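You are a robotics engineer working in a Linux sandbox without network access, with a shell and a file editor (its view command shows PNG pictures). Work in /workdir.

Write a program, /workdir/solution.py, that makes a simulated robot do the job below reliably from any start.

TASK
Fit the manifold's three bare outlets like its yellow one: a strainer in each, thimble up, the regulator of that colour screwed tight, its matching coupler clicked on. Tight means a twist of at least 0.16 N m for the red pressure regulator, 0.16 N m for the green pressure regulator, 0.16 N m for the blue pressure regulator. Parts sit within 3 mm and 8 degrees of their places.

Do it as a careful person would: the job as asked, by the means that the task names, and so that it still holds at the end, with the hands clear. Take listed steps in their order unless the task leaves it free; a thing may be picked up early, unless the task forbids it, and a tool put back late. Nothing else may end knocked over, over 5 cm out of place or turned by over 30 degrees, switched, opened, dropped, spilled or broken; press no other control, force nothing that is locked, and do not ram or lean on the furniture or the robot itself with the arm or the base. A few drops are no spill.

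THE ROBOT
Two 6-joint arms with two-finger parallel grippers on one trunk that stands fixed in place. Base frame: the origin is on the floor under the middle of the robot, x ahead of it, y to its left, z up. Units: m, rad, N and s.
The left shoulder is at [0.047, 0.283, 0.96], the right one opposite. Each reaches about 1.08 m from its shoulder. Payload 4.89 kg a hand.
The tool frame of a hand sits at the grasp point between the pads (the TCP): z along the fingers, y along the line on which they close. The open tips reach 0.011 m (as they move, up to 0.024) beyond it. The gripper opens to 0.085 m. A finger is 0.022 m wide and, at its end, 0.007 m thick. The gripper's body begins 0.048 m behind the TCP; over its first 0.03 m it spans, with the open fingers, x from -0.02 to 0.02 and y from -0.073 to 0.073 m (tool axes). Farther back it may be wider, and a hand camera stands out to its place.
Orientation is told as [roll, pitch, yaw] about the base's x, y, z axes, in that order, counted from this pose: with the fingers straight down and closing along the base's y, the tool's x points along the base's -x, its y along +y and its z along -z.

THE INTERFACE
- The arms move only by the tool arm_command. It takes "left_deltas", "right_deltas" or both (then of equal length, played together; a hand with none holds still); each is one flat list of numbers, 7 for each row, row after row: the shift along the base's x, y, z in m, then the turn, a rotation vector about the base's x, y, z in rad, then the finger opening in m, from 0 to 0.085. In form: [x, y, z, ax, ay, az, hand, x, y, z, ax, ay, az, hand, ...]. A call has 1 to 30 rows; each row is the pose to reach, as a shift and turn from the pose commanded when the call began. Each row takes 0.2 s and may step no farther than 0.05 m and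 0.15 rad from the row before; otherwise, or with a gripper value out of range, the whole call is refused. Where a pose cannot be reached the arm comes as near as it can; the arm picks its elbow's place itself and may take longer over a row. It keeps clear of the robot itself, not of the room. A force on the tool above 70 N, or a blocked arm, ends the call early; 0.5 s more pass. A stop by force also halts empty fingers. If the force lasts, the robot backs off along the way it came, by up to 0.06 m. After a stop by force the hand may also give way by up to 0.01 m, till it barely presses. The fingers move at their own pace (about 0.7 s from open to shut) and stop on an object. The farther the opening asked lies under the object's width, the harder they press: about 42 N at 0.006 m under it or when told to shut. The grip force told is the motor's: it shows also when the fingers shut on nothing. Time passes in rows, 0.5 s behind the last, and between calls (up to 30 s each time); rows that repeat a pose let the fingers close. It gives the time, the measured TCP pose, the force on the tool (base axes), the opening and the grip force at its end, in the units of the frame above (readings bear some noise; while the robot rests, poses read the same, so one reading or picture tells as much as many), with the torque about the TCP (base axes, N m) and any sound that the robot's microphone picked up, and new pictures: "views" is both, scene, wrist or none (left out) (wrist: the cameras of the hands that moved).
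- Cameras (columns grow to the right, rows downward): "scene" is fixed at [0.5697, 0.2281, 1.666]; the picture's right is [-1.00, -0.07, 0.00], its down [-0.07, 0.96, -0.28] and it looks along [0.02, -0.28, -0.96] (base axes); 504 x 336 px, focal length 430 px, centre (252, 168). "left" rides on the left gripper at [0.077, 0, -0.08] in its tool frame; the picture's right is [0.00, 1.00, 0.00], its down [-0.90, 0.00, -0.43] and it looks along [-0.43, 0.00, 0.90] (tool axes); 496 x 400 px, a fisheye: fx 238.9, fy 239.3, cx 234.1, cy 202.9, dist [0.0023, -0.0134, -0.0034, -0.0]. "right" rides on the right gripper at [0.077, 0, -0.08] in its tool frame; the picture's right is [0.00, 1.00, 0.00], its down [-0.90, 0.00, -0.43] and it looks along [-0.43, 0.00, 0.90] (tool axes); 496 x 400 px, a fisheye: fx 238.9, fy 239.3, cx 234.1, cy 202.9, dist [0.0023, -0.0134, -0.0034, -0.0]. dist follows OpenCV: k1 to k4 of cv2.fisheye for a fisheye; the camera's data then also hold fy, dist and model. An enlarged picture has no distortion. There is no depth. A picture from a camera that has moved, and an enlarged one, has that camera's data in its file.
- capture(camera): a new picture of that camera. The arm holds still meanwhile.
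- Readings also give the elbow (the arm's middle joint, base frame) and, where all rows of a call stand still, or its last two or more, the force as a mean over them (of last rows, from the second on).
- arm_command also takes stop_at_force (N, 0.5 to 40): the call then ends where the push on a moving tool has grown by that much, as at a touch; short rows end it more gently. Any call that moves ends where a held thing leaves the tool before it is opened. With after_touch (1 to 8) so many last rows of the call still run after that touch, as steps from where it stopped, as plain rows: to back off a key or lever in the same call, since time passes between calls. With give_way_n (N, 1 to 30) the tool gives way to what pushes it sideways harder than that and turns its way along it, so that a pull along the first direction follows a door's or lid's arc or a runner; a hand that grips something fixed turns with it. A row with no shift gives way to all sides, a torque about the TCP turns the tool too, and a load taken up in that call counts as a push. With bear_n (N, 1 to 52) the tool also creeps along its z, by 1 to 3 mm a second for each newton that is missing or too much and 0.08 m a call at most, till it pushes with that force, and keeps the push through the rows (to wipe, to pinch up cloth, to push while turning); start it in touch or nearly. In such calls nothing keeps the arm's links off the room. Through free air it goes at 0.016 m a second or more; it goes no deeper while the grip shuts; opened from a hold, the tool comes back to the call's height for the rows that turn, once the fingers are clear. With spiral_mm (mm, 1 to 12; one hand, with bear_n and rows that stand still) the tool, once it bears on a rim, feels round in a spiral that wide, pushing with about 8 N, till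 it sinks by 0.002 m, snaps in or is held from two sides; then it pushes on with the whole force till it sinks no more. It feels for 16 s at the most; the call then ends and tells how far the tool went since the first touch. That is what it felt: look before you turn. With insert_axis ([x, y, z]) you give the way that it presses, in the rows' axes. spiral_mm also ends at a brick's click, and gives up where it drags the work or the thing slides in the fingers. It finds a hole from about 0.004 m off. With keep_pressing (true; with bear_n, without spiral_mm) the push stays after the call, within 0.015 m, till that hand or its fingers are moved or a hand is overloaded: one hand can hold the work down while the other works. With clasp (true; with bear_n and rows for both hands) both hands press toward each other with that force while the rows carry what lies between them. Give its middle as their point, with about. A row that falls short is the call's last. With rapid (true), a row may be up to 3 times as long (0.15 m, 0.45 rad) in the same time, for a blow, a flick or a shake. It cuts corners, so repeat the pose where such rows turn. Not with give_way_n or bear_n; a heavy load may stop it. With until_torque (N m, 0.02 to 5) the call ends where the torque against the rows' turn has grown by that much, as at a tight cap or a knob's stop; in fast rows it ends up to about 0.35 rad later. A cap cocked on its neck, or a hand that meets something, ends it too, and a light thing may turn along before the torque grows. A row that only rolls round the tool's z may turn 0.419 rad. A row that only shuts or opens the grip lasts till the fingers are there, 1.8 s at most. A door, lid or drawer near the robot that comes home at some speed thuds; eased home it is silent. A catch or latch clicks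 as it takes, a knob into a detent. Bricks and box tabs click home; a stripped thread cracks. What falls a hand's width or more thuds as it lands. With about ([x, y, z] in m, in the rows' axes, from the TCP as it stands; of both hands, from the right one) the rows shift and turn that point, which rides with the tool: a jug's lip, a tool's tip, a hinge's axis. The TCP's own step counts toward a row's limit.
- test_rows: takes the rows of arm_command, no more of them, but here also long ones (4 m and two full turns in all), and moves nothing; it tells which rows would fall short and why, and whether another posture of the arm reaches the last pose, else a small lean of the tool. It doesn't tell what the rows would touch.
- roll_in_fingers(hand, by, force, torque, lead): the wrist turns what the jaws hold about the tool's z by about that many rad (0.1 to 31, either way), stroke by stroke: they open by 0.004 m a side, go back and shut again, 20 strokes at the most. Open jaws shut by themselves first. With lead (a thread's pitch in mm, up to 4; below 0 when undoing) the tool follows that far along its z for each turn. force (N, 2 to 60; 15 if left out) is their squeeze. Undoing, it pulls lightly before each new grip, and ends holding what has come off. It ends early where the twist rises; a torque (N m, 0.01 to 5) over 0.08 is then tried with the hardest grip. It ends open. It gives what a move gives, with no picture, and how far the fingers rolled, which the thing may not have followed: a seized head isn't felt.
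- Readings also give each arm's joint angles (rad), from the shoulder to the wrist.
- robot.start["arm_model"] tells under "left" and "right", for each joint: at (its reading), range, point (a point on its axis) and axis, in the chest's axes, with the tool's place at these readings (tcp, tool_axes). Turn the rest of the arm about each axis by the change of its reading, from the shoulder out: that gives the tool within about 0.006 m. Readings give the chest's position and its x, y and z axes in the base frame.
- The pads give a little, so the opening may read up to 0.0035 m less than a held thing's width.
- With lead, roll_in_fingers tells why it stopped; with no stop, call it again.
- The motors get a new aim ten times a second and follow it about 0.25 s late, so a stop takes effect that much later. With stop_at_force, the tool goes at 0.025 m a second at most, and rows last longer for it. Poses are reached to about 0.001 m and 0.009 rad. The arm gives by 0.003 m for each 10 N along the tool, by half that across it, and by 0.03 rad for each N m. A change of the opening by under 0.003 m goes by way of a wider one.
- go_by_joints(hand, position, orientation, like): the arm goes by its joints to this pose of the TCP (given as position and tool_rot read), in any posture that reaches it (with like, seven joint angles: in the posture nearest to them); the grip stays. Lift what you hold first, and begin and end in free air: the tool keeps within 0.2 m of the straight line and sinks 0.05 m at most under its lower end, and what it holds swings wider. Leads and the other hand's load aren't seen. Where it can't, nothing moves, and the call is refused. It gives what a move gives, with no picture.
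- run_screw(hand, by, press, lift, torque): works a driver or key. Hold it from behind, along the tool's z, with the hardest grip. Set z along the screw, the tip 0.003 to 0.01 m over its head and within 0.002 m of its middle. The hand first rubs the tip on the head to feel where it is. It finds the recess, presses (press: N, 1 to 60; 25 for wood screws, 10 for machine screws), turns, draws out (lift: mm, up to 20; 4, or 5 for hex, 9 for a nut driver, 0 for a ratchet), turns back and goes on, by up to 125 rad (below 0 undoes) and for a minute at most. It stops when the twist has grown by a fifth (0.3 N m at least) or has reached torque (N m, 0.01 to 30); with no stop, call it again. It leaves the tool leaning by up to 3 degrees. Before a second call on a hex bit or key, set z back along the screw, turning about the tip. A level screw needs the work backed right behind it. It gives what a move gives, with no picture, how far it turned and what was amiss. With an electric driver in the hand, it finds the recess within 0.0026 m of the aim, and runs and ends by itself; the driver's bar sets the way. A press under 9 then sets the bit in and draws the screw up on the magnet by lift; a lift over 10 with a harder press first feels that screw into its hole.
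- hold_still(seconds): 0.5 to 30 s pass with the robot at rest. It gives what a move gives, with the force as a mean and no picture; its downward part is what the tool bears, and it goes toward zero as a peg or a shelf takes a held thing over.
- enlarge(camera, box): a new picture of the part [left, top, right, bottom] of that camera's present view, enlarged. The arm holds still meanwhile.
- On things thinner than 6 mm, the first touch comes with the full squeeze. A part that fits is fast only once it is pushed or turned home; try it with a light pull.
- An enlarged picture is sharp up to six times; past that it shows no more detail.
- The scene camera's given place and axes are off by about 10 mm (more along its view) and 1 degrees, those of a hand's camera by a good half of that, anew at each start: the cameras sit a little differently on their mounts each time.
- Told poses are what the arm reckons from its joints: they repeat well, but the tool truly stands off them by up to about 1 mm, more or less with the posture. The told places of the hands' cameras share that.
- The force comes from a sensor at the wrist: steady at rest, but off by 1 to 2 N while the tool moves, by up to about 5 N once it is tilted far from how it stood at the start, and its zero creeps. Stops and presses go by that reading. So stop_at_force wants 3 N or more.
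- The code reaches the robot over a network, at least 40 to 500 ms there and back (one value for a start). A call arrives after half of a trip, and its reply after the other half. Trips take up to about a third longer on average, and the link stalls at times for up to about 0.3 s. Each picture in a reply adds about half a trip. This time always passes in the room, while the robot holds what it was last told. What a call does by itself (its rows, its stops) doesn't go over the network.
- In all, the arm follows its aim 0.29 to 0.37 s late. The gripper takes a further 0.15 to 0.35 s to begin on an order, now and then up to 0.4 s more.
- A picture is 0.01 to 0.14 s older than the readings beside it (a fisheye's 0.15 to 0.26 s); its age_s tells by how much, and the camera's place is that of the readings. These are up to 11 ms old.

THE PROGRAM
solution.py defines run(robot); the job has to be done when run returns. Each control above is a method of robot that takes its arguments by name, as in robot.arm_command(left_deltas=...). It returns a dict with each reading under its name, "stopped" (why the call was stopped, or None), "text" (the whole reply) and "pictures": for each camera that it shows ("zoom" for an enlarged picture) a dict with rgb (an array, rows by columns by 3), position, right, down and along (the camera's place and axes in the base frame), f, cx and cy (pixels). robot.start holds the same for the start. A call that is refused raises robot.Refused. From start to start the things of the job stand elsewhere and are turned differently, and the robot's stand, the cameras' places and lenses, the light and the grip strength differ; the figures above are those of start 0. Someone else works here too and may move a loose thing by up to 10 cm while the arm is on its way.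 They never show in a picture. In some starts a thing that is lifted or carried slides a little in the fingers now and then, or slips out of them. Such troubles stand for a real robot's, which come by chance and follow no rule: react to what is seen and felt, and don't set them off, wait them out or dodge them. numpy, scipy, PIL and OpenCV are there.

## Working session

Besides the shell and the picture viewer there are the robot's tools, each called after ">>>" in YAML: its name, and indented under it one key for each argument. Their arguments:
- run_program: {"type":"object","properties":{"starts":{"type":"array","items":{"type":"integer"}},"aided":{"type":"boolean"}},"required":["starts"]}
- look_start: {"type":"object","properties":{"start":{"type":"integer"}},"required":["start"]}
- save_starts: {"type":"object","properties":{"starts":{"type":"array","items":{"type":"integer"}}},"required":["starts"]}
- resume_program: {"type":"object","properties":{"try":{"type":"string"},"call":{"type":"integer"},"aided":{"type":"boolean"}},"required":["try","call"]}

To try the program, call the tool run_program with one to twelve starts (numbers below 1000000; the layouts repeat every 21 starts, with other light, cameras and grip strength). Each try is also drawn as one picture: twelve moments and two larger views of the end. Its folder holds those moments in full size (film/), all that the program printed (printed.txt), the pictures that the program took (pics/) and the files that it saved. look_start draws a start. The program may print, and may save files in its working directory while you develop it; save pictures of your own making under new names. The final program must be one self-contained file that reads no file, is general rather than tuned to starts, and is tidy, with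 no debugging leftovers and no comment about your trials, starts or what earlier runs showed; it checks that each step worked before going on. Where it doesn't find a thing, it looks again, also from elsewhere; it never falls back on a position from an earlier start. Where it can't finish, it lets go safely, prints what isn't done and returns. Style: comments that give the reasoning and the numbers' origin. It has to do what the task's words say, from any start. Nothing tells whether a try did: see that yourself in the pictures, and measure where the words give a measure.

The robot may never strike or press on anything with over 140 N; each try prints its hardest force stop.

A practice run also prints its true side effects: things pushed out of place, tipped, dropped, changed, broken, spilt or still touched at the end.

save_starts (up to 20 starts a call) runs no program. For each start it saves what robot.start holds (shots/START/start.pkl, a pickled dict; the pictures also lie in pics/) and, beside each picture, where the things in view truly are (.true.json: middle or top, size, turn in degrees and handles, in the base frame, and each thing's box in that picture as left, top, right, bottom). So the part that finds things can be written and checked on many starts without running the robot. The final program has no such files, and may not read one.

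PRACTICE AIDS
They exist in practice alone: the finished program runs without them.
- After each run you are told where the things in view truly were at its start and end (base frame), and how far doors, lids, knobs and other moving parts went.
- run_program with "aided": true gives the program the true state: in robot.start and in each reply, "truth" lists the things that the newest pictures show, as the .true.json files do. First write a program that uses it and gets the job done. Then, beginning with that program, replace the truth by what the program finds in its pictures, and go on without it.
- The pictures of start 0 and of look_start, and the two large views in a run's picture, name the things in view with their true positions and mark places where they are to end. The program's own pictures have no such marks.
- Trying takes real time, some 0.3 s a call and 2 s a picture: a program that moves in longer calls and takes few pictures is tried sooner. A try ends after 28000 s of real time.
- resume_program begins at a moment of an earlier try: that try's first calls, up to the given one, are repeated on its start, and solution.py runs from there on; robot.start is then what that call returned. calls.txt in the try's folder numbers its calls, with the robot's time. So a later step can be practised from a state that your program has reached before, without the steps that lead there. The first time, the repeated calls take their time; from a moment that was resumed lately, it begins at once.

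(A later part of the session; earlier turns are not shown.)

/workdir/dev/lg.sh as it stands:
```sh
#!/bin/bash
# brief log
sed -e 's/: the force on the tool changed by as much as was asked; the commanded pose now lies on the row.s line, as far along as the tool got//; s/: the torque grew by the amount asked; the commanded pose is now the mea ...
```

```bash
cd /workdir; dev/lg.sh 019_start1 | awk -F'#' '{split($2,a,"]"); n=a[1]+0; if ((n>=86 && n<=101)||(n>=127&&n<=141)||(n>=328&&n<=368)||(n>=400&&n<=418)||(n>=450&&n<=466)) print}' | grep -v "look \|== check_load\|== pick\|   held\|== insert\|TROUBLE in fit" | cut -c1-175
```

```text
[ 111.0 #87]     {'saf': 6} -> None [0.7307, 0.2465, 0.753] F [0.2, 0.15, 0.07] T [-0.09, 0.02, 0.01] w 0.0252
[ 116.7 #90]    check_load pic 90 red strainer [825.4 126.3 817.8] ax s0.55 c0.78 d[-0.   0.8  0.1]
[ 116.7 #91]    close pic 91 red outlet [824.6 125.8 787.3] ax s0.92 c0.97 d[-0.8  0.1  0.1]
[ 125.3 #96]    settled [-0.3378 -0.8286  0.4703  4.1922 -0.9302 -3.9155]
[ 127.0 #97]     {'saf': 6} -> stopped in row 5 [0.8252, 0.127, 0.8148] F [0.0, 0.3, 0.8] T [-0.07, 0.01, 0.01] w 0.0132
[ 127.0 #97]    let go at red strainer [824.8 126.6 782. ] ax s0.55 F [0.  0.3 0.8]
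[ 128.7 #98] == review ['strainer', 'red']
[ 130.8 #100]    close pic 100 red strainer [823.8 126.5 782.1] ax[0.02 0.01 1.  ] s0.66 c0.77 d[-1.6  0.8  0. ]
[ 130.8 #100] TROUBLE in review it does not sit true
[ 130.8 #100] == recover
[ 132.8 #101] === FIT red strainer [823.8 126.5 782.1] ax[0.02 0.01 1.  ] s0.66 -> green left cost 3.1 tilt 0.00 yaws 0.32 -0.03
[ 173.2 #129]    check_load pic 129 red strainer [825.5 126.6 817.4] ax[-0.01 -0.01  1.  ] s0.49 c0.75 d[-0.1  0.9  0.3]
[ 173.2 #130]    close pic 130 red outlet [824.7 126.1 787.5] ax s0.94 c0.97 d[-0.7  0.4  0.3]
[ 180.2 #134]    settled [ 0.1938  0.0002 -0.0425 -6.3142  2.3733  1.1727]
[ 181.9 #135]     {'saf': 6} -> stopped in row 6 [0.8246, 0.1259, 0.8151] F [-1.87, 0.15, 7.69] T [-0.01, -0.04, -0.01] w 0.0132
[ 183.2 #136] TROUBLE in insert it did not go in
[ 183.2 #136] == recover
[ 183.2 #136] == put_down ['left', array([0.7359, 0.2103, 0.7202]), 0.01]
[ 186.7 #138]    check_load pic 138 red strainer [735.9 210.8 735.4] ax s0.55 c0.79 d[-0.2  0.5  0.3]
[ 189.6 #140]     {'saf': 4} -> stopped in row 4 [0.7361, 0.2101, 0.7533] F [-0.2, 0.6, 1.3] T [-0.07, -0.04, 0.0] w 0.0132
[ 189.6 #140]    let go at red strainer [735.8 210.2 720.7] ax s0.55 F [-0.2  0.6  1.3]
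[ 191.5 #141] === FIT red strainer [735.8 210.2 720.2] ax s0.55 -> red left cost 0.3 tilt 0.00 yaws 0.02 0.58
[ 522.7 #330]    check_load pic 330 blue coupler [825.  -17.7 872.1] ax s0.74 c0.91 d[0.3 0.3 0.1]
[ 522.7 #331]    close pic 331 blue regulator [824.8 -18.  776.3] ax s0.77 c0.94 d[-0.2 -0.  -0.7]
[ 524.5 #332]    settled [ 0.1916  0.1717  0.1276 -2.1772  7.3396 -3.8576]
[ 526.3 #333]     {'saf': 6} -> stopped in row 6 [0.8246, -0.0182, 0.8594] F [0.1, -0.3, -3.4] T [-0.01, 0.0, 0.01] w 0.0281
[ 527.6 #334] == click ['left', array([-0.24, -0.17,  0.46]), 0.00]
[ 529.6 #335]     {'saf': 22} -> stopped in row 7 ['heard: snap'] [0.8243, -0.0184, 0.85] F [-4.98, 2.46, 22.56] T [-0.07, -0.1, 0.01] w 0.0281
[ 530.9 #336]     {} -> None [0.8245, -0.0184, 0.8592] F [-1.25, 0.1, -6.89] T [0.01, -0.01, 0.01] w 0.0281
[ 532.2 #337]     {} -> None [0.8246, -0.0184, 0.8581] F [-4.95, 1.9, 4.42] T [-0.03, 0.01, 0.0] w 0.0281
[ 533.6 #338]     {} -> None [0.8245, -0.0183, 0.8581] F [-1.48, 0.76, 2.86] T [-0.05, -0.09, 0.0] w 0.0281
[ 534.9 #339]     {} -> None [0.8246, -0.0184, 0.8581] F [-3.02, 1.02, 0.44] T [0.0, -0.04, 0.01] w 0.0281
[ 536.2 #340]     {} -> None ['heard: pop'] [0.8246, -0.0181, 0.8632] F [-1.05, 0.21, -1.48] T [0.01, -0.01, 0.01] w 0.0281
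[ 537.5 #341]     {} -> None [0.8244, -0.0182, 0.8618] F [-2.26, 0.63, 5.0] T [0.0, 0.02, 0.01] w 0.0281
[ 537.5 #341] TROUBLE in click it did not click
[ 537.5 #341] TROUBLE in insert it did not click
[ 537.5 #341] == recover
[ 537.5 #341] == put_down ['left', array([ 0.7145, -0.0096,  0.7202]), -0.01]
[ 540.8 #343]    check_load pic 343 blue coupler [714.9  -9.5 732.4] ax s0.79 c0.92 d[0.  0.4 0.2]
[ 543.7 #345]     {'saf': 4} -> stopped in row 4 [0.7132, -0.0097, 0.7487] F [-0.8, -0.5, 1.1] T [0.04, -0.15, 0.0] w 0.0281
[ 543.7 #345]    let go at blue coupler [713.9  -9.7 720.1] ax s0.79 F [-0.8 -0.5  1.1]
[ 545.2 #346] === FIT green coupler [ 744.  -101.1  720.2] ax s0.80 -> green left cost 0.0 tilt 0.00 yaws 0.03 -0.03
[ 548.0 #349]    close pic 349 green coupler [ 743.5 -100.3  720.2] ax s0.77 c0.95 d[-0.5  0.8  0. ]
[ 553.2 #351]     {'saf': 6} -> None [0.7437, -0.0999, 0.7499] F [-0.28, -0.06, 0.68] T [-0.04, -0.06, 0.02] w 0.0376
[ 558.0 #354]    check_load pic 354 green coupler [824.5  54.4 871.2] ax s0.78 c0.95 d[-0.2  0.4 -0.2]
[ 558.0 #355]    close pic 355 green regulator [824.5  54.  776.6] ax s0.80 c0.96 d[-0.5 -0.1 -0.4]
[ 559.8 #356]    settled [ 0.1781  0.0764  0.0836  3.9436 -1.9365  4.0857]
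[ 561.6 #357]     {'saf': 6} -> stopped in row 6 [0.8256, 0.0538, 0.8609] F [-0.4, -0.5, -2.7] T [0.07, -0.08, 0.0] w 0.0281
[ 562.9 #358] == click ['left', array([-0.3 , -0.08,  0.32]), 0.00]
[ 564.9 #359]     {'saf': 22} -> stopped in row 7 ['heard: snap'] [0.8256, 0.0536, 0.8512] F [-5.56, 2.6, 22.54] T [-0.05, -0.08, 0.02] w 0.0281
[ 566.2 #360]     {} -> None [0.8257, 0.0537, 0.8605] F [-1.97, 0.43, -7.64] T [0.06, 0.09, -0.02] w 0.0281
[ 567.7 #361]     {} -> None [0.8256, 0.0537, 0.8605] F [-3.18, 0.98, 3.05] T [0.06, 0.12, -0.01] w 0.0281
[ 569.0 #362]     {} -> None [0.8256, 0.0537, 0.8605] F [-2.65, 0.84, 1.41] T [0.03, 0.06, -0.02] w 0.0281
[ 570.3 #363]     {} -> None [0.8258, 0.0536, 0.8614] F [-1.61, 0.3, -2.85] T [0.0, 0.01, -0.01] w 0.0281
[ 571.6 #364]     {} -> None [0.8256, 0.0538, 0.8604] F [-3.35, 1.09, 4.19] T [0.03, 0.04, -0.01] w 0.0281
[ 571.6 #364]    let go at green coupler [825.   53.8 830.4] ax s0.78 F [-3.35  1.09  4.19]
[ 573.8 #365] == review ['coupler', 'green']
[ 576.1 #367]    close pic 367 green coupler [828.1  53.5 821.7] ax[ 0.03 -0.01  1.  ] s0.36 c0.80 d[ 3.1 -0.2  0. ]
[ 576.1 #368]    close pic 368 green coupler [825.   54.1 830.5] ax s0.67 c0.83 d[0.  0.4 0. ]
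[ 576.1 #368] TROUBLE in review it does not sit true
[ 576.1 #368] == recover
[ 632.1 #400]    check_load pic 400 blue coupler [825.2 -17.7 871.5] ax s0.68 c0.95 d[ 0.4  0.3 -0.1]
[ 632.1 #401]    close pic 401 blue regulator [825.1 -18.1 776.6] ax s0.74 c0.95 d[ 0.1 -0.1 -0.3]
[ 640.9 #406]    settled [-0.225   0.3882  0.3782 -1.0072 -3.9604  5.1105]
[ 642.7 #407]     {'saf': 6} -> stopped in row 6 [0.8254, -0.0186, 0.8601] F [-0.3, -0.5, -4.0] T [0.06, -0.04, -0.01] w 0.0281
[ 644.0 #408] == click ['left', array([0.02, 0.05, 0.39]), 0.00]
[ 646.0 #409]     {'saf': 22} -> stopped in row 7 ['heard: snap'] [0.8254, -0.0185, 0.8505] F [-5.43, 2.52, 24.97] T [-0.02, -0.05, 0.01] w 0.0281
[ 647.4 #410]     {} -> None [0.8256, -0.0188, 0.8541] F [-3.2, -0.13, -12.04] T [0.03, -0.1, -0.01] w 0.0281
[ 648.7 #411]     {} -> None [0.8255, -0.0188, 0.8541] F [-6.38, 1.38, -1.85] T [0.08, 0.05, -0.02] w 0.0281
[ 650.0 #412]     {} -> None [0.8255, -0.0188, 0.8541] F [-6.66, 1.82, 0.15] T [0.05, 0.06, -0.02] w 0.0281
[ 651.3 #413]     {} -> None [0.8255, -0.0188, 0.8541] F [-5.33, 0.99, -6.06] T [0.05, 0.0, -0.03] w 0.0281
[ 652.6 #414]     {} -> None [0.8255, -0.0188, 0.8541] F [-6.26, 1.5, 0.14] T [0.07, 0.1, -0.02] w 0.0281
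[ 652.6 #414]    let go at blue coupler [825.2 -18.6 825. ] ax s0.68 F [-6.26  1.5   0.14]
[ 655.3 #415] == review ['coupler', 'blue']
[ 657.7 #417]    close pic 417 blue coupler [825.8 -18.2 821.7] ax[ 0.02 -0.02  1.  ] s0.48 c0.79 d[1.3 0.  0. ]
[ 657.7 #418]    close pic 418 blue coupler [824.2 -17.  830.5] ax[-0.02  0.02  1.  ] s0.50 c0.78 d[-0.3  1.3  0. ]
[ 657.7 #418] TROUBLE in review it does not sit true
[ 657.7 #418] == recover
[ 705.1 #450]     {} -> None ['heard: pop'] [0.825, -0.017, 0.9004] F [-0.15, -0.23, 0.32] T [0.01, 0.06, 0.0] w 0.0276
[ 705.1 #451]    check_load pic 451 blue coupler [825.2 -16.3 865.4] ax s0.76 c0.89 d[ 0.3  0.6 -5.4]
[ 705.1 #452]    close pic 452 blue regulator [824.7 -17.9 776.7] ax s0.78 c0.95 d[-0.3  0.1 -0.2]
[ 713.8 #457]    settled [ 0.3445  0.7296  0.1271 -0.0129  0.599   1.131 ]
[ 715.7 #458]     {'saf': 6} -> stopped in row 6 [0.8244, -0.0184, 0.8655] F [0.3, -0.1, -3.5] T [0.0, 0.02, -0.02] w 0.0271
[ 717.0 #459] == click ['left', array([ 0.19, -0.05,  0.43]), 0.00]
[ 719.0 #460]     {'saf': 22} -> stopped in row 7 ['heard: snap'] [0.8243, -0.0183, 0.8563] F [-5.49, 2.26, 22.56] T [0.04, -0.03, 0.0] w 0.0271
[ 720.4 #461]     {} -> None [0.8242, -0.0183, 0.8655] F [-1.11, 0.33, -7.25] T [-0.02, -0.01, -0.03] w 0.0271
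[ 721.8 #462]     {} -> None [0.8246, -0.0185, 0.8641] F [-4.01, 1.26, 4.46] T [0.08, 0.11, -0.03] w 0.0271
[ 723.1 #463]     {} -> None [0.8244, -0.0184, 0.864] F [-1.11, 0.04, 2.79] T [0.02, 0.0, -0.01] w 0.0271
[ 724.5 #464]     {} -> None [0.8246, -0.0184, 0.864] F [-2.58, 0.3, -0.15] T [0.04, 0.06, -0.01] w 0.0271
[ 725.8 #465]     {} -> None ['heard: pop'] [0.8244, -0.0183, 0.8696] F [-0.97, -0.29, -2.5] T [0.06, 0.1, -0.02] w 0.0271
[ 727.2 #466]     {} -> None [0.8243, -0.0185, 0.8681] F [-1.94, 0.14, 5.09] T [0.09, 0.06, -0.01] w 0.0271
[ 727.2 #466] TROUBLE in click it did not click
[ 727.2 #466] TROUBLE in insert it did not click
[ 727.2 #466] == recover
[ 727.2 #466] == put_down ['left', array([ 0.7344, -0.0297,  0.7202]), -0.03]
```

```bash
cd /workdir; dev/lg.sh 019_start2 | awk -F'#' '{split($2,a,"]"); n=a[1]+0; if ((n>=134 && n<=150)||(n>=222&&n<=248)||(n>=320&&n<=352)||(n>=420&&n<=436)||(n>=472&&n<=483)) print}' | grep -v "look \|== check_load\|== pick\|   held\|== insert\|TROUBLE in fit" | cut -c1-175; echo; dev/lg.sh 019_start1 | awk -F'#' '{split($2,a,"]"); n=a[1]+0; if ((n>=169 && n<=206)||(n>=245&&n<=261)) print}' | cut -c1-175
```

```text
[ 226.7 #134]    close pic 134 red regulator [924.7  25.9 782.2] ax s0.83 c0.96 d[-0.1 -0.3 -0. ]
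[ 226.7 #134] == screw ['red']
[ 226.7 #134]    strokes right 0.4 1.12 -0.18
[ 237.9 #137]    close pic 137 red regulator [925.   26.2 781.9] ax s0.79 c0.95 d[ 0.3  0.3 -0.3]
[ 242.4 #138]     {'saf': 6} -> None [0.917, 0.0215, 0.8266] F [-0.81, 1.5, 0.14] T [-0.24, -0.1, -0.07] w 0.0408
[ 250.2 #141]     {'rapid': False, 'until_torque': 0.1} -> None [0.9165, 0.0272, 0.8265] F [3.46, -1.29, 3.55] T [-0.18, -0.14, -0.02] w 0.032
[ 263.0 #146]     {'rapid': False, 'until_torque': 0.1} -> None [0.9163, 0.0273, 0.8256] F [3.01, -2.61, 3.08] T [-0.12, -0.12, -0.03] w 0.0317
[ 450.2 #223]     {'rapid': False, 'until_torque': 0.1} -> None [0.916, 0.0273, 0.8215] F [0.91, 0.49, 4.08] T [-0.23, 0.02, -0.05] w 0.032
[ 463.2 #228]     {'rapid': False, 'until_torque': 0.1} -> None [0.9157, 0.0274, 0.8209] F [1.5, -0.53, 2.82] T [-0.22, -0.01, 0.01] w 0.032
[ 476.3 #233]     {'rapid': False, 'until_torque': 0.1} -> stopped in row 12 [0.9156, 0.0265, 0.8187] F [1.34, -1.74, 0.15] T [-0.28, -0.08, -0.19] w 0.0317
[ 501.1 #248]    close pic 248 red regulator [924.5  26.  777.2] ax s0.74 c0.95 d[-0.3 -0.1 -0. ]
[ 501.1 #248] === FIT green regulator [871.5 198.4 720.4] ax s0.82 -> green left cost 2.6 tilt 0.40 yaws 0.02 0.03
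[ 706.0 #323]     {'rapid': False, 'until_torque': 0.1} -> stopped in row 8 [0.9202, -0.0497, 0.8209] F [0.4, 0.0, -0.3] T [-0.25, 0.0, -0.2] w 0.0317
[ 733.7 #340]    close pic 340 green regulator [924.3 -46.2 777.2] ax s0.74 c0.95 d[-0.5 -0.3 -0. ]
[ 733.7 #340] == relay ['blue regulator [938.3 174.6 720.4] ax s0.79']
[ 745.0 #344]    close pic 344 blue regulator [938.  175.  720.4] ax s0.78 c0.92 d[-0.3  0.4 -0. ]
[ 751.2 #346]     {'saf': 6} -> None [0.9379, 0.1799, 0.764] F [0.27, -0.56, 0.26] T [0.14, 0.03, 0.02] w 0.0408
[ 753.5 #347] == put_down ['left', array([0.7748, 0.0702, 0.7204]), -0.02]
[ 758.3 #349]    check_load pic 349 blue regulator [775.3  70.9 734.6] ax s0.75 c0.90 d[ 0.8  0.1 -0. ]
[ 762.0 #351]     {'saf': 4} -> stopped in row 4 [0.7707, 0.0703, 0.764] F [0.6, -0.8, 0.4] T [0.11, -0.06, 0.06] w 0.032
[ 762.0 #351]    let go at blue regulator [775.8  70.  720.1] ax s0.75 F [ 0.6 -0.8  0.4]
[ 764.2 #352] === FIT blue regulator [775.8  70.  720.4] ax s0.75 -> blue right cost 1.2 tilt 0.10 yaws 0.06 -0.07
[ 976.6 #436]    close pic 436 blue regulator [ 924.6 -118.3  777.2] ax s0.72 c0.95 d[-0.2 -0.4 -0. ]
[ 976.6 #436] === FIT green coupler [ 852.9 -183.9  720.4] ax s0.84 -> green right cost 1.0 tilt 0.20 yaws -0.00 0.01
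[1045.7 #474]    settled [-0.1178  0.002   0.2921 -0.4012  1.877  -4.874 ]
[1047.7 #475]     {'saf': 6} -> stopped in row 6 [0.9184, 0.024, 0.8619] F [0.8, 1.8, -3.6] T [-0.27, 0.0, -0.07] w 0.0268
[1049.3 #476] == click ['right', array([0.49, 2.31, 0.01]), 0.00]
[1051.5 #477]     {'saf': 22} -> stopped in row 7 ['heard: snap'] [0.9182, 0.0242, 0.8527] F [-4.14, 0.06, 17.72] T [-0.29, 0.0, -0.07] w 0.0268
[1053.1 #478]     {} -> None [0.9181, 0.024, 0.8623] F [-0.52, 2.13, -8.44] T [-0.38, 0.11, -0.1] w 0.0268
[1054.7 #479]     {} -> None [0.918, 0.0241, 0.8602] F [-1.58, 1.61, 3.86] T [-0.37, 0.0, -0.1] w 0.0268
[1056.2 #480]     {} -> None [0.918, 0.0241, 0.8602] F [-0.39, 2.1, 2.25] T [-0.33, -0.03, -0.08] w 0.0268
[1057.8 #481]     {} -> None [0.918, 0.0241, 0.8602] F [0.26, 2.27, 0.83] T [-0.34, -0.06, -0.09] w 0.0268
[1059.5 #482]     {} -> None [0.9181, 0.024, 0.8626] F [-0.03, 2.34, -3.88] T [-0.37, 0.04, -0.08] w 0.0268
[1061.1 #483]     {} -> None [0.918, 0.024, 0.8627] F [-0.84, 1.9, 2.2] T [-0.35, 0.03, -0.08] w 0.0268
[1061.1 #483]    let go at red coupler [926.2  25.7 831.7] ax[-0.02 -0.    1.  ] s0.50 F [-0.84  1.9   2.2 ]

[ 231.2 #169]    close pic 169 green regulator [824.9  53.9 782. ] ax s0.83 c0.97 d[-0.1  0.2 -0. ]
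[ 231.2 #169] == screw ['green']
[ 231.2 #169]    strokes left 0.0 2.31 -2.89
[ 233.9 #171]    close pic 171 green regulator [825.   54.1 782. ] ax s0.85 c0.96 d[ 0.2  0.1 -0. ]
[ 237.9 #172]     {'saf': 6} -> None [0.825, 0.0543, 0.8238] F [-0.46, 0.11, 0.96] T [-0.05, -0.07, 0.0] w 0.0415
[ 244.7 #175]     {'rapid': True, 'until_torque': 0.1} -> None [0.8253, 0.0535, 0.8235] F [2.7, -2.3, 3.1] T [-0.13, 0.08, 0.03] w 0.0316
[ 247.0 #176]     {'rapid': True, 'until_torque': 0.1} -> None [0.8244, 0.0537, 0.8227] F [-1.12, -1.98, 2.61] T [-0.04, -0.02, -0.02] w 0.0316
[ 258.4 #182]     {'rapid': True, 'until_torque': 0.1} -> None [0.8249, 0.0537, 0.8216] F [-0.8, -2.1, 1.9] T [-0.06, 0.0, 0.02] w 0.0316
[ 260.7 #183]     {'rapid': True, 'until_torque': 0.1} -> None [0.8246, 0.0538, 0.821] F [-0.88, -2.47, 0.84] T [-0.1, 0.02, -0.02] w 0.0316
[ 271.1 #188]     {'rapid': True, 'until_torque': 0.1} -> None [0.8249, 0.0538, 0.8202] F [-2.2, -2.4, 4.5] T [-0.03, -0.03, 0.04] w 0.0316
[ 273.5 #189]     {'rapid': True, 'until_torque': 0.1} -> None [0.8248, 0.0538, 0.8194] F [-1.81, -2.41, 2.14] T [-0.01, -0.03, 0.02] w 0.0316
[ 283.9 #194]     {'rapid': True, 'until_torque': 0.1} -> None [0.825, 0.0538, 0.819] F [-0.1, 0.0, 3.0] T [-0.01, 0.01, 0.05] w 0.0312
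[ 285.0 #195]     {'rapid': True, 'until_torque': 0.1} -> stopped in row 3 [0.8249, 0.0537, 0.8183] F [0.4, 0.5, 0.5] T [-0.06, -0.02, -0.22] w 0.0316
[ 290.0 #198]     {'rapid': True} -> None [0.825, 0.0537, 0.8184] F [-0.28, 0.02, 0.57] T [-0.02, -0.08, 0.27] w 0.0316
[ 291.3 #199]     {'rapid': True} -> None [0.825, 0.0537, 0.8184] F [-0.3, 0.2, 0.49] T [-0.04, -0.08, 0.24] w 0.0316
[ 292.8 #200]     {'rapid': True} -> None [0.825, 0.0537, 0.8183] F [-0.36, 0.11, 0.71] T [-0.01, -0.07, 0.28] w 0.0316
[ 294.1 #201]     {'rapid': True} -> None [0.825, 0.0537, 0.8183] F [-0.13, -0.02, 0.71] T [-0.04, -0.03, 0.28] w 0.0316
[ 295.4 #202]     {'rapid': True} -> None [0.825, 0.0537, 0.8183] F [0.07, 0.07, 0.58] T [-0.01, 0.04, 0.29] w 0.0316
[ 296.7 #203]     {'rapid': True} -> None [0.825, 0.0537, 0.8183] F [-0.29, 0.29, 0.44] T [-0.1, -0.06, 0.37] w 0.0316
[ 300.4 #206]    close pic 206 green regulator [824.9  54.3 777. ] ax s0.73 c0.96 d[-0.1  0.5 -0. ]
[ 300.4 #206] === FIT red regulator [749.7 104.6 720.2] ax s0.82 -> red left cost 0.3 tilt 0.00 yaws 0.01 0.58
[ 300.4 #206] == pick ['left', 'red regulator [749.7 104.6 720.2] ax s0.82', 0.00, 0.0]
[ 381.2 #248]     {'rapid': True, 'until_torque': 0.1} -> None [0.8251, 0.1257, 0.8195] F [-0.9, -0.1, 3.9] T [0.02, 0.05, 0.07] w 0.0312
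[ 382.3 #249]     {'rapid': True, 'until_torque': 0.1} -> stopped in row 3 [0.8254, 0.1251, 0.8188] F [-0.2, -0.5, 2.3] T [-0.1, -0.02, -0.2] w 0.0312
[ 387.1 #252]     {'rapid': True} -> None [0.8253, 0.1253, 0.8197] F [-0.2, 0.0, 0.55] T [-0.01, 0.02, 0.26] w 0.0316
[ 388.4 #253]     {'rapid': True} -> None [0.8253, 0.1253, 0.8197] F [-0.33, -0.19, -0.03] T [-0.02, -0.06, 0.29] w 0.0316
[ 389.7 #254]     {'rapid': True} -> None [0.8252, 0.1253, 0.8197] F [-0.71, -0.16, 0.47] T [0.01, -0.06, 0.22] w 0.0316
[ 391.0 #255]     {'rapid': True} -> None [0.8252, 0.1253, 0.8197] F [-0.51, 0.04, 0.45] T [-0.04, -0.03, 0.28] w 0.0316
[ 392.4 #256]     {'rapid': True} -> None [0.8252, 0.1253, 0.8197] F [-0.43, -0.14, 0.54] T [0.02, 0.0, 0.28] w 0.0316
[ 393.7 #257]     {'rapid': True} -> None [0.8252, 0.1253, 0.8197] F [-0.47, -0.26, 0.46] T [0.01, -0.03, 0.3] w 0.0316
[ 395.0 #258]     {'rapid': True} -> None [0.8252, 0.1253, 0.8197] F [-0.78, -0.24, 0.64] T [0.01, -0.13, 0.46] w 0.0316
[ 398.7 #261]    close pic 261 red regulator [824.8 126.1 777. ] ax s0.78 c0.95 d[-0.6  0.3 -0. ]
[ 398.7 #261] === FIT blue regulator [884.8  70.3 720.2] ax s0.80 -> blue left cost 1.2 tilt 0.10 yaws -0.12 0.02
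[ 398.7 #261] == pick ['left', 'blue regulator [884.8  70.3 720.2] ax s0.80', -0.12, 0.1]
```

```bash
cd /workdir; cat > solution.py <<'E'
import numpy as np
def run(robot):
    S={"w":0.029}
    def cmd(az=0.0,w=None,n=3,pic=True,**k):
        if w is not None: S["w"]=w
        o=robot.arm_command(left_deltas=[0,0,0,0,0,az,S["w"]]*n,views="wrist" if pic else "none",**k)
        y=[ (t["yaw"],t["centre"][2]) for t in o.get("truth",[]) if t["name"].startswith("green pressure")] if pic else None
        print("az %.3f yaw %.1f Tz %.2f Fz %.1f grip %.0f reg"%(az,np.degrees(o["left_tool_rot"][2]),o["left_wrist_torque"][2],o["left_force"][2],o["left_finger_force"]),y,o["stopped"],[l for l in o["text"].split("\n") if l.startswith("heard")],flush=True)
        return o
    cmd(w=0.041); cmd(w=0.0)
    for i in range(30):
        o=cmd(-0.05)
        if o["left_wrist_torque"][2]>0.12: break
    for i in range(14):
        o=cmd(-0.025)
        if o["left_wrist_torque"][2]>0.55: break
    print("open"); cmd(w=0.041); cmd(w=0.0)
    print("back")
    for i in range(12): o=cmd(0.025)
    print("forward")
    for i in range(16):
        o=cmd(-0.025)
        if o["left_wrist_torque"][2]>0.5: break
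    cmd(w=0.041)
E
```

```text
(no output)
```

>>> resume_program:
  try: "019_start1"
  call: 194
  aided: true

```text
start 1: the program ran to its end; ended at 351 s after 47 calls; force stops 0; side effects: none; picture: runs/020_start1/film.png
truly, at the start (base frame, m): thimble strainer middle [0.658, 0.245, 0.731], turned -40.0 degrees; thimble strainer middle [0.73, 0.246, 0.731], turned -66.0 degrees; thimble strainer middle [0.889, -0.104, 0.731], turned 152.0 degrees; red pressure regulator middle [0.75, 0.104, 0.752], turned -5.0 degrees; red hose coupler middle [0.853, 0.253, 0.744], turned 122.0 degrees; green pressure regulator middle [0.738, 0.011, 0.752], turned -40.0 degrees; green hose coupler middle [0.743, -0.101, 0.744], turned 149.0 degrees; blue pressure regulator middle [0.885, 0.071, 0.752], turned -6.0 degrees; blue hose coupler middle [0.685, -0.113, 0.744], turned 144.0 degrees
truly, at the end (base frame, m): thimble strainer middle [0.824, 0.125, 0.793], turned 0.0 degrees; thimble strainer middle [0.825, -0.019, 0.793], turned 143.0 degrees; red pressure regulator middle [0.75, 0.104, 0.752], turned -5.0 degrees; green pressure regulator middle [0.825, 0.054, 0.809], turned -42.0 degrees; green hose coupler middle [0.743, -0.101, 0.744], turned 149.0 degrees; blue pressure regulator middle [0.885, 0.071, 0.752], turned -6.0 degrees; blue hose coupler middle [0.685, -0.113, 0.744], turned 144.0 degrees; sealed battery No. 2 middle [0.96, 0.02, 0.77], turned -93.0 degrees; sealed battery No. 1 middle [0.98, 0.2, 0.77], turned -86.0 degrees; measuring jug middle [1.03, -0.13, 0.792], turned 70.0 degrees; sponge middle [1.11, 0.04, 0.736]; tape measure middle [1.1, 0.2, 0.753], turned -60.0 degrees
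 grip 44 reg [(-34.0, 0.809)] None []
az -0.025 yaw -49.0 Tz 0.25 Fz 0.9 grip 44 reg [(-35.0, 0.809)] None []
az -0.025 yaw -50.0 Tz 0.28 Fz 0.7 grip 44 reg [(-36.0, 0.809)] None []
az -0.025 yaw -51.6 Tz 0.27 Fz 0.3 grip 44 reg [(-38.0, 0.809)] None []
az -0.025 yaw -53.3 Tz 0.29 Fz 0.1 grip 44 reg [(-39.0, 0.809)] None []
az -0.025 yaw -54.4 Tz 0.27 Fz 0.7 grip 44 reg [(-40.0, 0.809)] None []
az -0.025 yaw -56.0 Tz 0.25 Fz 0.3 grip 44 reg [(-42.0, 0.809)] None []
open
az 0.000 yaw -56.5 Tz -0.01 Fz 0.4 grip 0 reg [(-42.0, 0.809)] None []
az 0.000 yaw -56.5 Tz 0.00 Fz 0.7 grip 44 reg [(-42.0, 0.809)] None []
back
az 0.025 yaw -55.5 Tz -0.29 Fz 0.6 grip 44 reg [(-41.0, 0.809)] None []
az 0.025 yaw -54.0 Tz -0.28 Fz 0.5 grip 44 reg [(-39.0, 0.809)] None []
az 0.025 yaw -52.6 Tz -0.30 Fz 0.2 grip 43 reg [(-38.0, 0.809)] None []
az 0.025 yaw -51.4 Tz -0.29 Fz 0.7 grip 43 reg [(-37.0, 0.809)] None []
az 0.025 yaw -49.8 Tz -0.29 Fz 0.7 grip 44 reg [(-35.0, 0.809)] None []
az 0.025 yaw -48.2 Tz -0.25 Fz 0.4 grip 44 reg [(-34.0, 0.809)] None []
az 0.025 yaw -47.1 Tz -0.25 Fz 0.4 grip 44 reg [(-33.0, 0.809)] None []
az 0.025 yaw -45.4 Tz -0.22 Fz 0.4 grip 44 reg [(-31.0, 0.809)] None []
az 0.025 yaw -44.1 Tz -0.22 Fz 0.4 grip 44 reg [(-30.0, 0.809)] None []
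az 0.025 yaw -42.3 Tz -0.20 Fz 0.8 grip 44 reg [(-28.0, 0.809)] None []
az 0.025 yaw -41.1 Tz -0.17 Fz 0.8 grip 44 reg [(-27.0, 0.809)] None []
az 0.025 yaw -39.6 Tz -0.15 Fz 0.5 grip 44 reg [(-25.0, 0.809)] None []
forward
az -0.025 yaw -40.3 Tz 0.18 Fz 0.8 grip 44 reg [(-26.0, 0.809)] None []
az -0.025 yaw -41.7 Tz 0.21 Fz 0.4 grip 44 reg [(-27.0, 0.809)] None []
az -0.025 yaw -43.2 Tz 0.21 Fz 0.7 grip 44 reg [(-29.0, 0.809)] None []
az -0.025 yaw -44.5 Tz 0.21 Fz 0.4 grip 44 reg [(-30.0, 0.809)] None []
az -0.025 yaw -46.1 Tz 0.22 Fz 0.6 grip 44 reg [(-32.0, 0.809)] None []
az -0.025 yaw -47.2 Tz 0.22 Fz 0.9 grip 44 reg [(-33.0, 0.809)] None []
az -0.025 yaw -48.8 Tz 0.26 Fz 0.1 grip 44 reg [(-34.0, 0.809)] None []
az -0.025 yaw -50.4 Tz 0.29 Fz 0.8 grip 44 reg [(-36.0, 0.809)] None []
az -0.025 yaw -51.8 Tz 0.29 Fz 0.9 grip 44 reg [(-37.0, 0.809)] None []
az -0.025 yaw -53.3 Tz 0.29 Fz 0.4 grip 44 reg [(-39.0, 0.809)] None []
az -0.025 yaw -54.7 Tz 0.28 Fz 0.5 grip 44 reg [(-40.0, 0.809)] None []
az -0.025 yaw -56.0 Tz 0.29 Fz 1.1 grip 44 reg [(-42.0, 0.809)] None []
az -0.025 yaw -56.8 Tz 0.53 Fz 0.8 grip 44 reg [(-42.0, 0.809)] None []
az 0.000 yaw -57.8 Tz 0.00 Fz 0.6 grip 0 reg [(-42.0, 0.809)] None []
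```

```bash
cd /workdir; head -22 runs/020_start1/printed.txt
```

```text
az 0.000 yaw -27.9 Tz -0.01 Fz 0.7 grip 0 reg [(-15.0, 0.809)] None []
az 0.000 yaw -28.0 Tz -0.04 Fz 0.6 grip 44 reg [(-15.0, 0.809)] None []
az -0.050 yaw -30.4 Tz 0.04 Fz 0.5 grip 44 reg [(-18.0, 0.809)] None []
az -0.050 yaw -33.3 Tz 0.08 Fz 0.5 grip 44 reg [(-20.0, 0.809)] None []
az -0.050 yaw -36.3 Tz 0.13 Fz 0.5 grip 44 reg [(-23.0, 0.809)] None []
az -0.025 yaw -37.5 Tz 0.13 Fz 1.0 grip 44 reg [(-24.0, 0.809)] None []
az -0.025 yaw -39.0 Tz 0.17 Fz 0.8 grip 44 reg [(-26.0, 0.809)] None []
az -0.025 yaw -40.3 Tz 0.13 Fz 0.7 grip 44 reg [(-27.0, 0.809)] None []
az -0.025 yaw -41.7 Tz 0.20 Fz 0.5 grip 44 reg [(-28.0, 0.809)] None []
az -0.025 yaw -43.1 Tz 0.22 Fz 0.8 grip 44 reg [(-30.0, 0.809)] None []
az -0.025 yaw -44.7 Tz 0.21 Fz 0.7 grip 44 reg [(-31.0, 0.809)] None []
az -0.025 yaw -45.8 Tz 0.18 Fz 0.7 grip 43 reg [(-32.0, 0.809)] None []
az -0.025 yaw -47.5 Tz 0.24 Fz 0.5 grip 44 reg [(-34.0, 0.809)] None []
az -0.025 yaw -49.0 Tz 0.25 Fz 0.9 grip 44 reg [(-35.0, 0.809)] None []
az -0.025 yaw -50.0 Tz 0.28 Fz 0.7 grip 44 reg [(-36.0, 0.809)] None []
az -0.025 yaw -51.6 Tz 0.27 Fz 0.3 grip 44 reg [(-38.0, 0.809)] None []
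az -0.025 yaw -53.3 Tz 0.29 Fz 0.1 grip 44 reg [(-39.0, 0.809)] None []
az -0.025 yaw -54.4 Tz 0.27 Fz 0.7 grip 44 reg [(-40.0, 0.809)] None []
az -0.025 yaw -56.0 Tz 0.25 Fz 0.3 grip 44 reg [(-42.0, 0.809)] None []
open
az 0.000 yaw -56.5 Tz -0.01 Fz 0.4 grip 0 reg [(-42.0, 0.809)] None []
az 0.000 yaw -56.5 Tz 0.00 Fz 0.7 grip 44 reg [(-42.0, 0.809)] None []
```

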